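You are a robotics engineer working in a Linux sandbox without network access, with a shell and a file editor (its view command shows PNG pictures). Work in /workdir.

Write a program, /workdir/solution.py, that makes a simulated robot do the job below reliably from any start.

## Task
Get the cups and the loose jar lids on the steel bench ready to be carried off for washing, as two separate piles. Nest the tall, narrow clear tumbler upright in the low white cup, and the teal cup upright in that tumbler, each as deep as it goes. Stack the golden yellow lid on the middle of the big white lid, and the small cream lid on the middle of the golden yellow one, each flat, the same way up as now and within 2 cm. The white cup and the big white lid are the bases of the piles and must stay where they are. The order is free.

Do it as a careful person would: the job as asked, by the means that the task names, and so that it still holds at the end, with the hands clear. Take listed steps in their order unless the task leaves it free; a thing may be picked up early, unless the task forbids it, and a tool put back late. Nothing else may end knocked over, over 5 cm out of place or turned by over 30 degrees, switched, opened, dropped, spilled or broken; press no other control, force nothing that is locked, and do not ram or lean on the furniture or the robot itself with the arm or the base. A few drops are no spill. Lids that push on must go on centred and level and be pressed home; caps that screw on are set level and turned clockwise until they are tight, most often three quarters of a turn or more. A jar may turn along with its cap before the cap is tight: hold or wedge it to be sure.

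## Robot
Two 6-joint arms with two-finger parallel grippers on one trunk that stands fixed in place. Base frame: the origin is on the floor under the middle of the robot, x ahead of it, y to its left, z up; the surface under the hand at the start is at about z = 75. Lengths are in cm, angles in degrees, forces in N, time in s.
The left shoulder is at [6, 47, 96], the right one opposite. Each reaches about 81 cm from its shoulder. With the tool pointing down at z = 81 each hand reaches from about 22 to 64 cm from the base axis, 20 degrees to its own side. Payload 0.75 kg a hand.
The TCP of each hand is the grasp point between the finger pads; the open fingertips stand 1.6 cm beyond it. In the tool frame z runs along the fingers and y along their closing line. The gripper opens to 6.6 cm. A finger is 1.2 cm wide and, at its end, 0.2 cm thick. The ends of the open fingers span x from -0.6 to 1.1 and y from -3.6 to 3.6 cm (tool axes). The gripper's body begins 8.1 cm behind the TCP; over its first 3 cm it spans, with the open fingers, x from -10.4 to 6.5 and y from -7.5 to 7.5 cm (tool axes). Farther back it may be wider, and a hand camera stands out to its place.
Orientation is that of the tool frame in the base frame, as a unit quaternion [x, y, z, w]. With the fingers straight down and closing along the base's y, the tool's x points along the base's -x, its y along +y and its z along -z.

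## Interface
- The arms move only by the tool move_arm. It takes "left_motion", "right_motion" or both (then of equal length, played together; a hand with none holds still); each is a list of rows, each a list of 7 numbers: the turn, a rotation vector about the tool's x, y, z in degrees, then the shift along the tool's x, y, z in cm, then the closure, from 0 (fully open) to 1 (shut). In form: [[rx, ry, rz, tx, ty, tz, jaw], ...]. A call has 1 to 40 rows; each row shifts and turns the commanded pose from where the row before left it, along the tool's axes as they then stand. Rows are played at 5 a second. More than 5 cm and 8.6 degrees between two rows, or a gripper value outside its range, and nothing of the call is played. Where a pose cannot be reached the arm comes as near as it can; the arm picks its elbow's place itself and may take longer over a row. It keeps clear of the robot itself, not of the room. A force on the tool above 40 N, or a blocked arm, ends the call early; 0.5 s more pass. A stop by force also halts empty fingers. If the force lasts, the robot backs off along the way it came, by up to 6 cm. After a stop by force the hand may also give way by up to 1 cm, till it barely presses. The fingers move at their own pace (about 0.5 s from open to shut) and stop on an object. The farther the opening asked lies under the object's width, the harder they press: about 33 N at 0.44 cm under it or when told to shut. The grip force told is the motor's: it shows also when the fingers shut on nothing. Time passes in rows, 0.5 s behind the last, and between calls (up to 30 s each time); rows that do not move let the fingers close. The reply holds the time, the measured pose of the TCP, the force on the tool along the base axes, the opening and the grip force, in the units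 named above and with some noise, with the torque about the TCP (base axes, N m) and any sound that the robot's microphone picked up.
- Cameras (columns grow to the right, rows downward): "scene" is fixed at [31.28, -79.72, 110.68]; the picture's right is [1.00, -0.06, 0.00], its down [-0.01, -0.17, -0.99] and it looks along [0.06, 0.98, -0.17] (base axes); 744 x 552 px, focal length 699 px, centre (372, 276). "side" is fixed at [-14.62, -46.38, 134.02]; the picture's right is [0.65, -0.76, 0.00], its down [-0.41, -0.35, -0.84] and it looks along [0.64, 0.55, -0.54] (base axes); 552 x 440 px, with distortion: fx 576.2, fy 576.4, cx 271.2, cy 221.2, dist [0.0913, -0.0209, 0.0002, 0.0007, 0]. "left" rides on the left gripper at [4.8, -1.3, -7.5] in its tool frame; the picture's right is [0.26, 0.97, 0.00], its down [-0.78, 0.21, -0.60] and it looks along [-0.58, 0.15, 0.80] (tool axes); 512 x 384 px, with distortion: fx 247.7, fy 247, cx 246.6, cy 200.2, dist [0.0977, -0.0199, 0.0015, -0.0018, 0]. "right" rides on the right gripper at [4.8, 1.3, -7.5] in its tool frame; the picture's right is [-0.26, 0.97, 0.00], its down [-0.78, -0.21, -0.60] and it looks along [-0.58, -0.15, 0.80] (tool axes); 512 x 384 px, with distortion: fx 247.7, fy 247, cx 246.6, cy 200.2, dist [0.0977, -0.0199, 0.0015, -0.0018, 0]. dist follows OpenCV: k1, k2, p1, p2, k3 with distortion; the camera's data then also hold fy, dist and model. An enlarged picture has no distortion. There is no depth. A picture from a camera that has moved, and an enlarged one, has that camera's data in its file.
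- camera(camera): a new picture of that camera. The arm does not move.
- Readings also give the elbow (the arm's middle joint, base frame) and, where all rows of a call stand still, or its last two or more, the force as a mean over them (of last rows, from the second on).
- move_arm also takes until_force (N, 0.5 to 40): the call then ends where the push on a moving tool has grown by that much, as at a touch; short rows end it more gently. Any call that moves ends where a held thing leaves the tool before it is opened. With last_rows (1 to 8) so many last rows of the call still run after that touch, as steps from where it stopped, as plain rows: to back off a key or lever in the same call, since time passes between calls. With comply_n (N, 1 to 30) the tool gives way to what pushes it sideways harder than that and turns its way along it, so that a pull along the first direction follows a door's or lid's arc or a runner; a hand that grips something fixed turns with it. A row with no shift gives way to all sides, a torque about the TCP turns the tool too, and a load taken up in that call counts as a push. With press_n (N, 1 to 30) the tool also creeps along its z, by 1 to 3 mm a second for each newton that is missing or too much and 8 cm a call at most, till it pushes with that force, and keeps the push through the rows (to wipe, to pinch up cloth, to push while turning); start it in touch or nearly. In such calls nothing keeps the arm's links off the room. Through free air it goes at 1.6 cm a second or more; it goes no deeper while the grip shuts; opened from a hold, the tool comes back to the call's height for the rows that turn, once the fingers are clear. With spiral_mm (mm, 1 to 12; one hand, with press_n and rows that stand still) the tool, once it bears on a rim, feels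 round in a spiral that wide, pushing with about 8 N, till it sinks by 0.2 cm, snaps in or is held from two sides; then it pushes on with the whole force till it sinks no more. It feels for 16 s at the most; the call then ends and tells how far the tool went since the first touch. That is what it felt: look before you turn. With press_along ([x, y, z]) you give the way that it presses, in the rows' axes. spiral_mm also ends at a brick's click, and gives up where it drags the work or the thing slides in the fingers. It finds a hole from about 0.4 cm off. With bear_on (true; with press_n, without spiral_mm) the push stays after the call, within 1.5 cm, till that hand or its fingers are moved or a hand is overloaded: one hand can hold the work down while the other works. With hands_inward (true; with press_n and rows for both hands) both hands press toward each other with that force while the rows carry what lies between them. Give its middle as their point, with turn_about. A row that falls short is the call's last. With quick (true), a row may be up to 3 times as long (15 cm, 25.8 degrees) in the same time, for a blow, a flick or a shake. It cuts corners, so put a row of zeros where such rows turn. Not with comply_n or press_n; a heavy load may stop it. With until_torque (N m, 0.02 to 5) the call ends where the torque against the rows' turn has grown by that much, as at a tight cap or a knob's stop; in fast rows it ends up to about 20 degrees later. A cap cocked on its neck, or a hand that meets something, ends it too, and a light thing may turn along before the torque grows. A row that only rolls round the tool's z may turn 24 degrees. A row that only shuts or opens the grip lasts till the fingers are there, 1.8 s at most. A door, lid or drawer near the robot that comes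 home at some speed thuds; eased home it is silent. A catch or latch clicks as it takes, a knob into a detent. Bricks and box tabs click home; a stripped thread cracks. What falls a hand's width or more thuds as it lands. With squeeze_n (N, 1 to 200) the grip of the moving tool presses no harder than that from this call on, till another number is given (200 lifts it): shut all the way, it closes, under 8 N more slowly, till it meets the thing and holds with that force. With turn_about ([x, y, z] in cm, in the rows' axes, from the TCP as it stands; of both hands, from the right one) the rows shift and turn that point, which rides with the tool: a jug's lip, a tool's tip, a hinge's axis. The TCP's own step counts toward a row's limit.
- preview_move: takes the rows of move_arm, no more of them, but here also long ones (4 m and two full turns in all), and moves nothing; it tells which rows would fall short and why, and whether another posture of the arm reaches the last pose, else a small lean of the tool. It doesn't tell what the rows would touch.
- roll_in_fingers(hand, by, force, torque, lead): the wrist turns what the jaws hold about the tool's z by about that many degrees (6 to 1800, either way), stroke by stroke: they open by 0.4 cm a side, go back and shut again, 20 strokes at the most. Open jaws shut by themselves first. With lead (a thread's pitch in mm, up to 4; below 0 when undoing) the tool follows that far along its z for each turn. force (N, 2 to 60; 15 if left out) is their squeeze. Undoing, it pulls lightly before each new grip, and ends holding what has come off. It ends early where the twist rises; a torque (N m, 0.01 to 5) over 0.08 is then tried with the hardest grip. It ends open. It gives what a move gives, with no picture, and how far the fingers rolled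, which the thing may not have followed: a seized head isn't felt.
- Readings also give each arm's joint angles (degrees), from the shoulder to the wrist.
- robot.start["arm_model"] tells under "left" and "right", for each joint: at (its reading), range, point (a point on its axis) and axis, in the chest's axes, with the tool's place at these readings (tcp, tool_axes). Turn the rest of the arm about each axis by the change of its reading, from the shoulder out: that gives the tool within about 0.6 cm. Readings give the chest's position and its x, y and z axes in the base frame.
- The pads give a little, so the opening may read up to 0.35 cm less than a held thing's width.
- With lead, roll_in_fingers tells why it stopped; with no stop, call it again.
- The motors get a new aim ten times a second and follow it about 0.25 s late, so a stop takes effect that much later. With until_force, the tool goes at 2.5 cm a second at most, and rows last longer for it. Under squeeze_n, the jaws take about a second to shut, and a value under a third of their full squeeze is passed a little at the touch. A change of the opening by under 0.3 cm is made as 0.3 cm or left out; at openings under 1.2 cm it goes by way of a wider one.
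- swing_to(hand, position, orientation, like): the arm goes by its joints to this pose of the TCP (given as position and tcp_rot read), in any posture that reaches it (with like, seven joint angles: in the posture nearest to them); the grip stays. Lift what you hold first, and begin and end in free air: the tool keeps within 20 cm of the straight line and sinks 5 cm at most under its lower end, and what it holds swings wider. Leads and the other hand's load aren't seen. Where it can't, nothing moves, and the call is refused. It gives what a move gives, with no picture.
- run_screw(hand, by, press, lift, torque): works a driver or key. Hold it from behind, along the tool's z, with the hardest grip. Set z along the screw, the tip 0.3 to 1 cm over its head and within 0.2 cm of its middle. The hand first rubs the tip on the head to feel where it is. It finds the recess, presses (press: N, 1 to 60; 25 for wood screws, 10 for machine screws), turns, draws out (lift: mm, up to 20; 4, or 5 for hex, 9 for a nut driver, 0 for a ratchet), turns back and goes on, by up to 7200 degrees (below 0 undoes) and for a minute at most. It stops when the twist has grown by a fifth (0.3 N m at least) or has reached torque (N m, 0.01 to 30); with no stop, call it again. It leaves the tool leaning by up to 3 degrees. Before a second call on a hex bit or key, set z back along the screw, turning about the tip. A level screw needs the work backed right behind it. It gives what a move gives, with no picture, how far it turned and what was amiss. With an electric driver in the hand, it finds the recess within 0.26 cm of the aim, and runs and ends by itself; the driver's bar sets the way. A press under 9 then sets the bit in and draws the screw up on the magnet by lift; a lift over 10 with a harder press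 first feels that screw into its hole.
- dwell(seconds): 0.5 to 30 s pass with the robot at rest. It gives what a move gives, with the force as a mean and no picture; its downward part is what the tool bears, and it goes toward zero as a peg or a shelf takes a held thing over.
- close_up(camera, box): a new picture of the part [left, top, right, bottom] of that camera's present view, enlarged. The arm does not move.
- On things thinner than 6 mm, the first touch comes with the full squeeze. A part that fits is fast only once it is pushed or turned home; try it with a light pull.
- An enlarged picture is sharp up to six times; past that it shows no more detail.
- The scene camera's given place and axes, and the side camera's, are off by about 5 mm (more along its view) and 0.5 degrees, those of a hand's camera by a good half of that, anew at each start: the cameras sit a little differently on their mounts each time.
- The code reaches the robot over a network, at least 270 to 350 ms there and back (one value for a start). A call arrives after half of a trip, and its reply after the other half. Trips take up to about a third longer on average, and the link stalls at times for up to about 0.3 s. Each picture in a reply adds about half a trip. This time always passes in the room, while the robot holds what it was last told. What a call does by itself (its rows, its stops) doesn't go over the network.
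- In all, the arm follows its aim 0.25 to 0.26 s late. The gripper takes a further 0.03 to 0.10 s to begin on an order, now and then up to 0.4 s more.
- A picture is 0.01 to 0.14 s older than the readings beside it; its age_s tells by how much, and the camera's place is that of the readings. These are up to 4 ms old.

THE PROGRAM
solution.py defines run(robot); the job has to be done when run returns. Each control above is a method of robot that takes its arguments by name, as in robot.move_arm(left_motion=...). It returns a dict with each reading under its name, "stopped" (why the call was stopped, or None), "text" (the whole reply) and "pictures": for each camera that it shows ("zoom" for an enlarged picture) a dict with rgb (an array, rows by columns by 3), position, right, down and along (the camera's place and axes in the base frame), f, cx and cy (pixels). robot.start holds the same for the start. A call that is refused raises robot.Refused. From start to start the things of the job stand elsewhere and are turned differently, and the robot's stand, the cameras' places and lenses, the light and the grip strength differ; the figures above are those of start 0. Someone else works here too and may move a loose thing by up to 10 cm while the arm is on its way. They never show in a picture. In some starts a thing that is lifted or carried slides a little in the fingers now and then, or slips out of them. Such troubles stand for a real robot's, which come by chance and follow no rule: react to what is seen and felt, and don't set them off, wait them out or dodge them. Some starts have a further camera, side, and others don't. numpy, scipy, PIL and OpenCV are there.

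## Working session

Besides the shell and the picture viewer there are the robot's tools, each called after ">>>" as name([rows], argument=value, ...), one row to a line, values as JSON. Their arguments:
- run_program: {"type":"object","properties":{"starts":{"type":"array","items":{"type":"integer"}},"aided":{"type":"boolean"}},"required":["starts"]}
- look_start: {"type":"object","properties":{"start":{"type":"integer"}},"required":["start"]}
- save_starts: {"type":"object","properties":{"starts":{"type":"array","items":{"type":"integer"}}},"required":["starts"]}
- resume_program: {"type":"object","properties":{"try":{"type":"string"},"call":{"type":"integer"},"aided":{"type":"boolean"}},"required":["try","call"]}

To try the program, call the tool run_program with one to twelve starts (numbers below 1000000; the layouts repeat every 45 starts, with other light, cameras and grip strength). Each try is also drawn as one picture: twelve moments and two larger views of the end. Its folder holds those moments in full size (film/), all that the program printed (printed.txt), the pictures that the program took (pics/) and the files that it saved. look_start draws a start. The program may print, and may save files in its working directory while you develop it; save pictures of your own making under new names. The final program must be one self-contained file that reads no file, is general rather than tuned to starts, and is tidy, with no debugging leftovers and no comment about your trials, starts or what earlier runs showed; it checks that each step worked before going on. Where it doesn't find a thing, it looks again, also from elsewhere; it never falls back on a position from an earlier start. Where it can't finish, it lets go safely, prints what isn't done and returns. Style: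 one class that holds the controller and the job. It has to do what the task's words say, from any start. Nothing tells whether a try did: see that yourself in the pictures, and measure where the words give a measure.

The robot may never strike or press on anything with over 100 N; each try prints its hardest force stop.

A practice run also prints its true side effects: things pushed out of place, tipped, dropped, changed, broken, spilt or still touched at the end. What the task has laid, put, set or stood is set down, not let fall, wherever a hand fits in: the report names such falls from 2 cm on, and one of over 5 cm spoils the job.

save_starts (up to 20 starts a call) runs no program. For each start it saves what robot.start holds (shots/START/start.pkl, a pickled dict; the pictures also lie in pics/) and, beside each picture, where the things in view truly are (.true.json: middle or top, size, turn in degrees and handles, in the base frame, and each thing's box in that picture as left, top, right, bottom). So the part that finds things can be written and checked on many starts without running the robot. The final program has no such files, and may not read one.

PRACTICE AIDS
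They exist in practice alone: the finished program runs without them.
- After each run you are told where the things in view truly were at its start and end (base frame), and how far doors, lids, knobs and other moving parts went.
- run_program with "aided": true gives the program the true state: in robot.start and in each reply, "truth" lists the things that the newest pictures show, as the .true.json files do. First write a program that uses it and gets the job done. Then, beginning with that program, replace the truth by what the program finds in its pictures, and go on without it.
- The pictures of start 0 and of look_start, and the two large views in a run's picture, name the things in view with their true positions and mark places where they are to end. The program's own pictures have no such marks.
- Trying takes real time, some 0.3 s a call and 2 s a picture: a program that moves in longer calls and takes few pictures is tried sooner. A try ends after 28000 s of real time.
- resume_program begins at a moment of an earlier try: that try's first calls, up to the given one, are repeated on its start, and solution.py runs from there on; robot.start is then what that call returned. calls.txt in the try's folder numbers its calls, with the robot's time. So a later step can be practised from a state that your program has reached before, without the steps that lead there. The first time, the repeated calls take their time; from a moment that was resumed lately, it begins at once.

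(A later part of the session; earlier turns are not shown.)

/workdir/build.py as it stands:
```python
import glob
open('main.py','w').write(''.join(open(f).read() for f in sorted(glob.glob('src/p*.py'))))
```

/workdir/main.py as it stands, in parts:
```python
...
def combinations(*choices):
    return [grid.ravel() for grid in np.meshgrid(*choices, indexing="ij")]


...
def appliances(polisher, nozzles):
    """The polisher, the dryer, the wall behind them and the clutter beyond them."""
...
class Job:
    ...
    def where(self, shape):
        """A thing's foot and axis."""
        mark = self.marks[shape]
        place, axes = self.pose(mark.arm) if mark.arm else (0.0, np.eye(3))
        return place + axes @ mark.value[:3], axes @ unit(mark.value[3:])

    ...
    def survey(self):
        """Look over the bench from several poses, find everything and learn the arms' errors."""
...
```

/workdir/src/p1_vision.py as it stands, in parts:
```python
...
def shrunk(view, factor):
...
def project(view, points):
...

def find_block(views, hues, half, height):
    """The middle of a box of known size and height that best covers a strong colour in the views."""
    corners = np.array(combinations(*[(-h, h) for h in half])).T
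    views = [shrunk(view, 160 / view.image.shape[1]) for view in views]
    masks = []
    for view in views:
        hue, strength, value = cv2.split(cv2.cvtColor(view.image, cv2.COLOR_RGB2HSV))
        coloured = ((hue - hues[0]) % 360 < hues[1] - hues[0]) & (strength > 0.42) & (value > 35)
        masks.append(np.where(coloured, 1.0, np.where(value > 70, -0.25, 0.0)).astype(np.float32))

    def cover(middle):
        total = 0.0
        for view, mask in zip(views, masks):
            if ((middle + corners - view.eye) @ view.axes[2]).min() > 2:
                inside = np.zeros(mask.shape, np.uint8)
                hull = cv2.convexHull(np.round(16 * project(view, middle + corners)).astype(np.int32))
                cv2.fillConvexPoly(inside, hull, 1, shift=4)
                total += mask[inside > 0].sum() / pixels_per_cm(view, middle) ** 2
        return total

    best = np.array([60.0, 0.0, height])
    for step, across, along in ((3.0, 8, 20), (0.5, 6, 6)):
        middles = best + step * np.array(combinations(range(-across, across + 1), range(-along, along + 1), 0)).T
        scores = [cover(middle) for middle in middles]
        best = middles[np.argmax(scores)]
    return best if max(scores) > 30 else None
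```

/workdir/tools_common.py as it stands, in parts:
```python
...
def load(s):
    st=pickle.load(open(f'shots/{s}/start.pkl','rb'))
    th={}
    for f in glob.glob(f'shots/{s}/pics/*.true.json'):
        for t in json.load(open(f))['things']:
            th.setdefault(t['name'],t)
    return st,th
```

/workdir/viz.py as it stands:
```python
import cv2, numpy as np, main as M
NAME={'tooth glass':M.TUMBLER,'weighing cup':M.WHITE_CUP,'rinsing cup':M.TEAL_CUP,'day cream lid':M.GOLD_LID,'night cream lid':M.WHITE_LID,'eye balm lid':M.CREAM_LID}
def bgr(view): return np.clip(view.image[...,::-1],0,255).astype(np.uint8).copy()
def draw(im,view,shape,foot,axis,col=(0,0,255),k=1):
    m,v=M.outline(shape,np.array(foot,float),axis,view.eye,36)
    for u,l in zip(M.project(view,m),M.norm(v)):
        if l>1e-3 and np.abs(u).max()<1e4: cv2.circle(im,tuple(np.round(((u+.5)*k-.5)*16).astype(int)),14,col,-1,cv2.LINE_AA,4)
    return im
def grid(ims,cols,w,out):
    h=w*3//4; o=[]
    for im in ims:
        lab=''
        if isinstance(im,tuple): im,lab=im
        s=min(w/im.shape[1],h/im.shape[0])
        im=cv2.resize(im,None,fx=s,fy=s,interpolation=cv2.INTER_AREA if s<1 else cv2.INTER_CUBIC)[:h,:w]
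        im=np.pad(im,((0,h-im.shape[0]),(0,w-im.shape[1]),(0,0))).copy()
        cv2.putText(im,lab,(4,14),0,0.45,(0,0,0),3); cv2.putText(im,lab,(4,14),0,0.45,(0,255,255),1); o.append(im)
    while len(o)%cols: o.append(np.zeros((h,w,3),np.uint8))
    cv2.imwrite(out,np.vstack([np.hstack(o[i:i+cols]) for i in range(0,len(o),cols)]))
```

```bash
cd /workdir && for s in 1 2 3 7 8 15; do echo "--- $s"; grep -e TAKE -e rel36 runs/008_start$s/log.txt | sed -e 's/ | .*//' -e 's/err\[[^]]*\]//' -e 's/yaw.*rel36 [-0-9]*//' | grep -e golden -e cream | cut -c11-110 | awk 'NR%3!=0' ; grep -E "^ *[0-9]+ +[0-9]+ (left|right) \[" runs/008_start$s/log.txt | cut -c11-; done; cat runs/008*/log.txt | grep "  follow" | grep '!' | cut -c19-120 | sort | awk '{k=$1 $2; if (n[k]++<9) print}'
```

```text
--- 1
TAKE golden lid left 3.00 -44.41 10.00 [ 0.13 -0.    2.04]
 == look golden   tilt 2.3/2 z75.1  w5.39 grip[ 0.13 -0.15  1.91]
TAKE cream lid left 3.00 -114.61 0.02 [0.   0.   1.95]
 == look cream l  tilt 2.6/2 z76.9  w5.17 grip[ 0.01 -0.02  2.  ]
right [ 0.41  0.09  0.08 -1.34  1.25  4.44] [-0.31  0.11  0.03] [ 0.14  0.03 -0.04]
left [-1.79  0.09  0.3   5.76 -0.36 -0.11] [-0.29  0.16  0.06] [0.23 0.13 0.01]
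right [ 0.69  0.51 -0.95 -1.5   2.06  4.52] [-0.43  0.06  0.18] [ 0.14 -0.16 -0.04]
left [-2.06  0.17  0.07  5.91 -0.18 -0.21] [-0.29  0.4   0.13] [-0.02  0.02  0.04]
--- 2
TAKE golden lid right 2.94 74.02 20.01 [0.29 0.   2.08]
 == look golden   tilt 2.3/2 z75.5  w5.41 grip[0.31 0.06 1.97]
TAKE cream lid left 3.00 -61.83 9.98 [0.13 0.   2.04]
 == look cream l  tilt 1.4/1 z76.1  w5.17 grip[-0.12 -0.01  1.66]
right [-0.6  -0.26 -0.08  1.09 -0.56  4.46] [-0.23 -0.04  0.36] [-0.01 -0.14 -0.06]
left [-0.11  0.46 -0.47 -0.19 -1.32 -1.41] [0.05 0.07 0.06] [-0.23 -0.11  0.03]
right [-0.74 -0.01 -0.29  1.05 -0.56  4.46] [-0.34 -0.07  0.31] [ 0.03 -0.24 -0.06]
left [-0.2   0.29 -0.35  0.05 -1.53 -1.25] [-0.02  0.19  0.27] [-0.34 -0.14  0.04]
--- 3
TAKE golden lid left 3.00 -50.92 15.00 [0.21 0.   2.07]
 == look golden   tilt 1.0/1 z75.4  w5.38 grip[0.09 0.04 1.95]
TAKE cream lid left 2.85 -47.24 4.99 [0.06 0.   2.  ]
 == look cream l  tilt 0.2/0 z77.1  w5.18 grip[-0.    0.04  1.9 ]
right [-0.41 -0.49  0.37  0.32 -0.09 -1.17] [ 0.09 -0.1  -0.12] [ 0.15 -0.09  0.  ]
left [-1.13 -0.1  -0.18  2.24 -1.66 -4.41] [ 0.19 -0.03 -0.17] [0.   0.04 0.06]
right [-0.44 -0.21  0.17  0.5  -0.01 -0.99] [ 0.08  0.01 -0.22] [ 0.   -0.13  0.01]
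left [-1.23 -0.08 -0.19  2.31 -1.61 -4.4 ] [ 0.32 -0.07 -0.05] [0.04 0.22 0.06]
--- 7
TAKE golden lid left 3.00 -44.31 10.00 [ 0.13 -0.    2.04]
 == look golden   tilt 1.5/1 z75.3  w5.38 grip[-0.04  0.04  2.  ]
TAKE cream lid left 3.00 -84.51 0.01 [ 0.   -0.    1.95]
 == look cream l  tilt 2.4/1 z76.6  w5.17 grip[0.   0.   2.05]
right [-0.86 -0.37  0.26  1.2   1.33  1.25] [0.03 0.01 0.3 ] [-0.18 -0.11 -0.02]
left [ 0.72 -0.06 -0.81 -2.87 -0.21 -0.43] [ 0.28 -0.05 -0.22] [-0.11 -0.01  0.01]
right [-0.81 -0.11 -0.21  1.18  1.83  1.32] [ 0.13 -0.1   0.41] [-0.1   0.05 -0.03]
left [ 0.52 -0.16 -0.18 -2.82 -0.91 -0.54] [ 0.29 -0.04 -0.3 ] [-0.25  0.06  0.01]
--- 8
TAKE golden lid left 3.00 -47.85 25.00 [ 0.38 -0.    2.09]
 == look golden   tilt 2.0/1 z75.6  w5.34 grip[0.33 0.01 1.91]
TAKE cream lid left 3.00 -119.01 0.03 [-0.   -0.    1.95]
 == look cream l  tilt 2.1/2 z76.8  w5.11 grip[ 0.05 -0.07  2.06]
right [ 0.6   0.01  0.95 -3.34  0.68  2.68] [-0.11  0.05  0.49] [-0.45 -0.46 -0.03]
left [-0.13  0.14 -0.24 -0.53 -0.11 -6.49] [ 0.05 -0.31  0.04] [ 0.08 -0.    0.05]
right [ 0.54  0.24  0.35 -3.13  1.39  2.92] [0.06 0.12 0.59] [-0.59 -0.33 -0.03]
left [-0.35  0.04  0.09 -0.48 -0.43 -6.38] [ 0.05 -0.36  0.07] [0.08 0.08 0.05]
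--- 15
TAKE golden lid left 2.94 -51.07 9.99 [ 0.13 -0.    2.04]
 == look golden   tilt 2.0/2 z75.4  w5.34 grip[ 0.25 -0.2   2.1 ]
TAKE cream lid left 2.98 -77.51 0.01 [-0.    0.    1.95]
 == look cream l  tilt 0.9/0 z76.8  w5.16 grip[ 0.01 -0.13  1.96]
right [ 0.48  0.07  0.72 -2.88 -0.07 -4.55] [-0.   -0.1  -0.13] [-0.31 -0.29  0.05]
left [-1.6   0.54 -0.16  3.76 -1.83 -1.76] [-0.05 -0.05 -0.18] [-0.07 -0.1   0.02]
right [ 0.5   0.38  0.28 -2.66  0.48 -4.28] [ 0.15 -0.1  -0.16] [-0.3  -0.08  0.04]
left [-1.89  0.36 -0.29  3.86 -1.57 -1.54] [-0.06  0.09 -0.03] [-0.2  -0.18  0.03]
 clear tumbler scene:0.78/0.80 right:0.80/0.67 left:0.86/0.52 side:0.39/0.38!
 clear tumbler scene:0.84/0.74 right:0.40/1.00! left:0.78/0.72 side:0.76/0.54
 cream lid scene:0.70/0.28! side:0.82/1.00
 cream lid scene:0.82/0.32!
 cream lid scene:0.90/0.65! side:0.80/1.00
 golden lid scene:0.42/0.78! right:0.53/1.00 left:0.46/0.69! side:0.60/0.84
 golden lid scene:0.47/0.87! right:0.61/0.90 left:0.56/0.65 side:0.61/0.56
 golden lid scene:0.67/0.84 right:0.37/0.97! left:0.53/0.70 side:0.62/0.90
 golden lid scene:0.74/0.82 right:0.56/0.92 left:0.45/0.66! side:0.65/1.00
 teal cup scene:0.24/0.38! side:0.85/1.00
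 teal cup scene:0.25/0.55! right:0.33/0.40! left:0.23/0.61! side:0.27/0.69!
 teal cup scene:0.29/0.71! right:0.26/0.30! left:0.17/0.80! side:0.39/0.27!
 teal cup scene:0.47/0.68! side:0.85/1.00
 teal cup scene:0.54/1.00 side:0.22/1.00!
 teal cup scene:0.56/1.00 right:0.63/0.34! left:0.71/0.75 side:0.84/1.00
 teal cup scene:0.57/1.00 right:0.68/0.68 left:0.79/0.26 side:0.27/1.00!
 teal cup scene:0.78/1.00 right:0.28/0.79! side:0.84/1.00
 white cup scene:0.42/0.36! right:0.71/0.32 side:0.71/1.00
 white cup scene:0.73/1.00 side:0.43/0.41!
 white cup scene:0.73/1.00 side:0.50/0.66!
 white cup scene:0.75/1.00 side:0.47/0.62!
 white cup scene:0.76/1.00 side:0.70/0.40!
 white lid scene:0.51/0.56 right:0.59/0.72! left:0.59/0.97! side:0.60/0.87
 white lid scene:0.60/0.39 right:0.76/0.83! left:0.69/0.85! side:0.81/0.67!
 white lid scene:0.61/0.85! right:0.60/0.82! left:0.71/0.79! side:0.64/0.67!
 white lid scene:0.62/0.96 right:0.62/0.83! left:0.61/0.81! side:0.64/0.73!
 white lid scene:0.65/0.38 right:0.21/0.30! side:0.68/1.00
 white lid scene:0.68/0.84! right:0.67/0.82! left:0.56/0.91! side:0.71/0.97
 white lid scene:0.70/0.56 side:0.88/0.27!
 white lid scene:0.74/0.84 right:0.52/0.56! left:0.77/0.87! side:0.54/0.75!
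```

```bash
cd /workdir && python3 - <<'E'
import re,glob,cv2,numpy as np
out=[]
for f in sorted(glob.glob('runs/008*/log.txt')):
    k=0; bad=[]
    for l in open(f):
        if '  follow' in l:
            for cam,s,seen in re.findall(r'(\w+):([\d.]+)/([\d.]+)',l):
                if float(s)<.47 and float(seen)>.55 and not('start7' in f and 'teal' in l): bad.append((l[19:32],cam,s,seen))
        if ' == ' in l:
            if bad: out.append((f[:-7]+f'look{k:02d}.jpg',bad))
            bad=[]; k+=1
for o in out: print(o)
ims=[cv2.imread(o[0]) for o in out[:7]]
ims=[np.pad(i,((0,0),(0,1920-i.shape[1]),(0,0))) for i in ims]
cv2.imwrite('view/a.jpg',cv2.resize(np.vstack(ims),None,fx=.75,fy=.75,interpolation=cv2.INTER_AREA))
E
```

```text
('runs/008_start15/look07.jpg', [('golden lid sc', 'right', '0.37', '0.97')])
('runs/008_start15/look11.jpg', [('teal cup scen', 'side', '0.27', '1.00')])
('runs/008_start15/look12.jpg', [('teal cup scen', 'side', '0.22', '1.00')])
('runs/008_start3/look11.jpg', [('teal cup scen', 'right', '0.28', '0.79')])
('runs/008_start7/look07.jpg', [('golden lid sc', 'left', '0.45', '0.66')])
('runs/008_start8/look07.jpg', [('golden lid sc', 'scene', '0.42', '0.78'), ('golden lid sc', 'left', '0.46', '0.69')])
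('runs/008_start8/look12.jpg', [('clear tumbler', 'right', '0.40', '1.00')])
```

View /workdir/view/a.jpg

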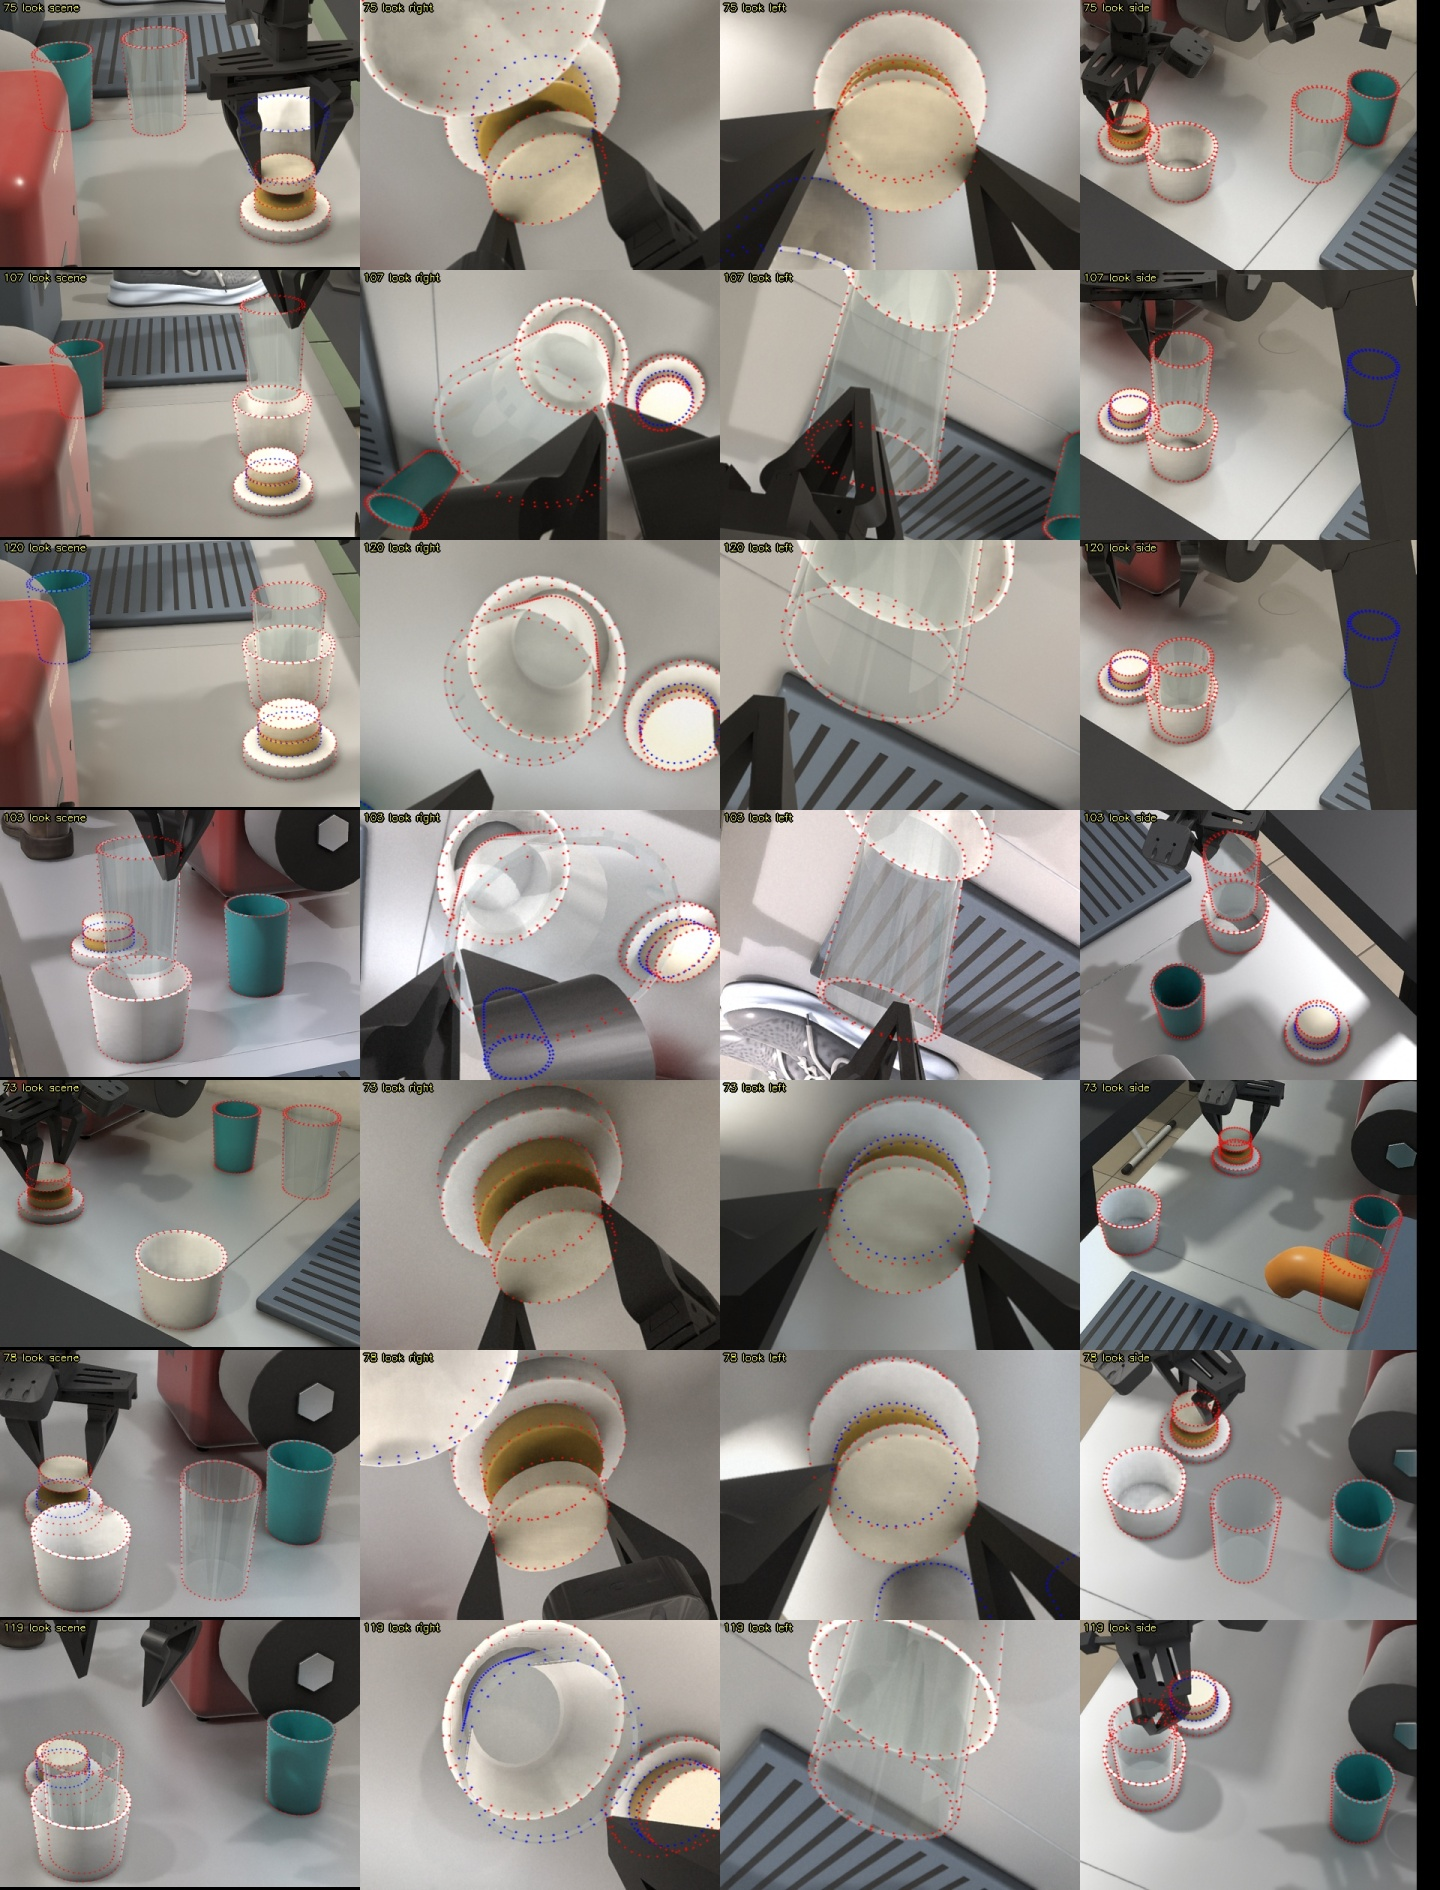

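```bash
cd /workdir && python3 - <<'E'
v=open('src/p1_vision.py').read()
a=v.index('def find_block')
v=v[:a]+'''def find_block(views, hues, half, height):
    """The middle of a box of known size and height that best covers a strong colour in the views."""
    corners = np.array(combinations(*[(-h, h) for h in half])).T
    views = [shrunk(view, 160 / view.image.shape[1]) for view in views]
    masks = []
    for view in views:
        hue, strength, value = cv2.split(cv2.cvtColor(view.image, cv2.COLOR_RGB2HSV))
        coloured = ((hue - hues[0]) % 360 < hues[1] - hues[0]) & (strength > 0.42) & (value > 35)
        masks.append(np.where(coloured, 1.0, np.where(value > 70, -0.15, 0.0)))

    def cover(middle):
        total = 0.0
        for view, mask in zip(views, masks):
            if ((middle + corners - view.eye) @ view.axes[2]).min() > 0:
                inside = np.zeros(mask.shape, np.uint8)
                hull = cv2.convexHull(np.round(16 * project(view, middle + corners)).astype(np.int32))
                total += mask[cv2.fillConvexPoly(inside, hull, 1, shift=4) > 0].sum()
        return total

    best = np.array([60.0, 0.0, height])
    for step, across, along in ((3.0, 6, 20), (0.5, 6, 6)):
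        middles = best + step * np.array(combinations(range(-across, across + 1), range(-along, along + 1), 0)).T
        scores = [cover(middle) for middle in middles]
        best = middles[np.argmax(scores)]
    return best if max(scores) > 60 else None
'''
open('src/p1_vision.py','w').write(v)
E
python3 build.py; cat > t_block.py <<'E'
import pickle,glob,sys,time
from viz import *
from main import *
np.set_printoptions(precision=1,suppress=True)
ims=[]
for f in sorted(glob.glob(sys.argv[1]+'/survey.pkl')):
    S=pickle.load(open(f,'rb')); views=[SimpleNamespace(**dict(v,image=v['image'].astype(np.float32))) for v in S['views']]
    off=S['feet']['golden lid']-[44,0,75]; t=time.time()
    p=find_block(views,(-15,14),(8.5,9.5,9),85.5); n=find_block(views,(18,36),(5.5,8,3),94)
    print(f,p-off-[58,19,85],n-off-[54.5,-42,94.5],round(time.time()-t,1))
    if len(sys.argv)>2 and sys.argv[2] in f:
        for v in views:
            im=bgr(v); hue,s,val=cv2.split(cv2.cvtColor(v.image,cv2.COLOR_RGB2HSV))
            for hs,c in(((-15,14),(255,0,255)),((18,36),(0,255,0))):
                m=((hue-hs[0])%360<hs[1]-hs[0])&(s>.42)&(val>35); im[m]=im[m]//2+np.array(c,np.uint8)//2
            for sol in appliances(off+[58,19,85],off+[54.5,-42,94.5]):
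                if sol.half.max()>20: continue
                C=sol.middle+np.array(combinations(*[(-h,h) for h in sol.half])).T
                for i in range(8):
                    for b in(1,2,4):
                        if not i&b:
                            P=np.linspace(C[i],C[i|b],30); ok=((P-v.eye)@v.axes[2])>3
                            for u in project(v,P[ok]):
                                if abs(u).max()<3e3: cv2.circle(im,tuple(np.round(u).astype(int)),1,(0,255,255),-1)
            ims.append(im)
if ims: grid(ims,4,480,'view/a.jpg')
E
python3 t_block.py 'runs/008*' start3
```

```text
runs/008_start1/survey.pkl [0.2 2.4 0.5] [ 2.7 -0.6 -0.5] 1.0
runs/008_start15/survey.pkl [0.4 1.7 0.5] [ 3.4 -0.3 -0.5] 1.0
runs/008_start2/survey.pkl [ 0.1 -0.4  0.5] [ 2.6 -0.4 -0.5] 1.1
runs/008_start3/survey.pkl [0.2 2.1 0.5] [ 2.7 -0.4 -0.5] 0.8
runs/008_start7/survey.pkl [0.3 1.7 0.5] [ 2.8  0.2 -0.5] 0.8
runs/008_start8/survey.pkl [0.2 0.2 0.5] [ 2.7 -0.3 -0.5] 0.8
```

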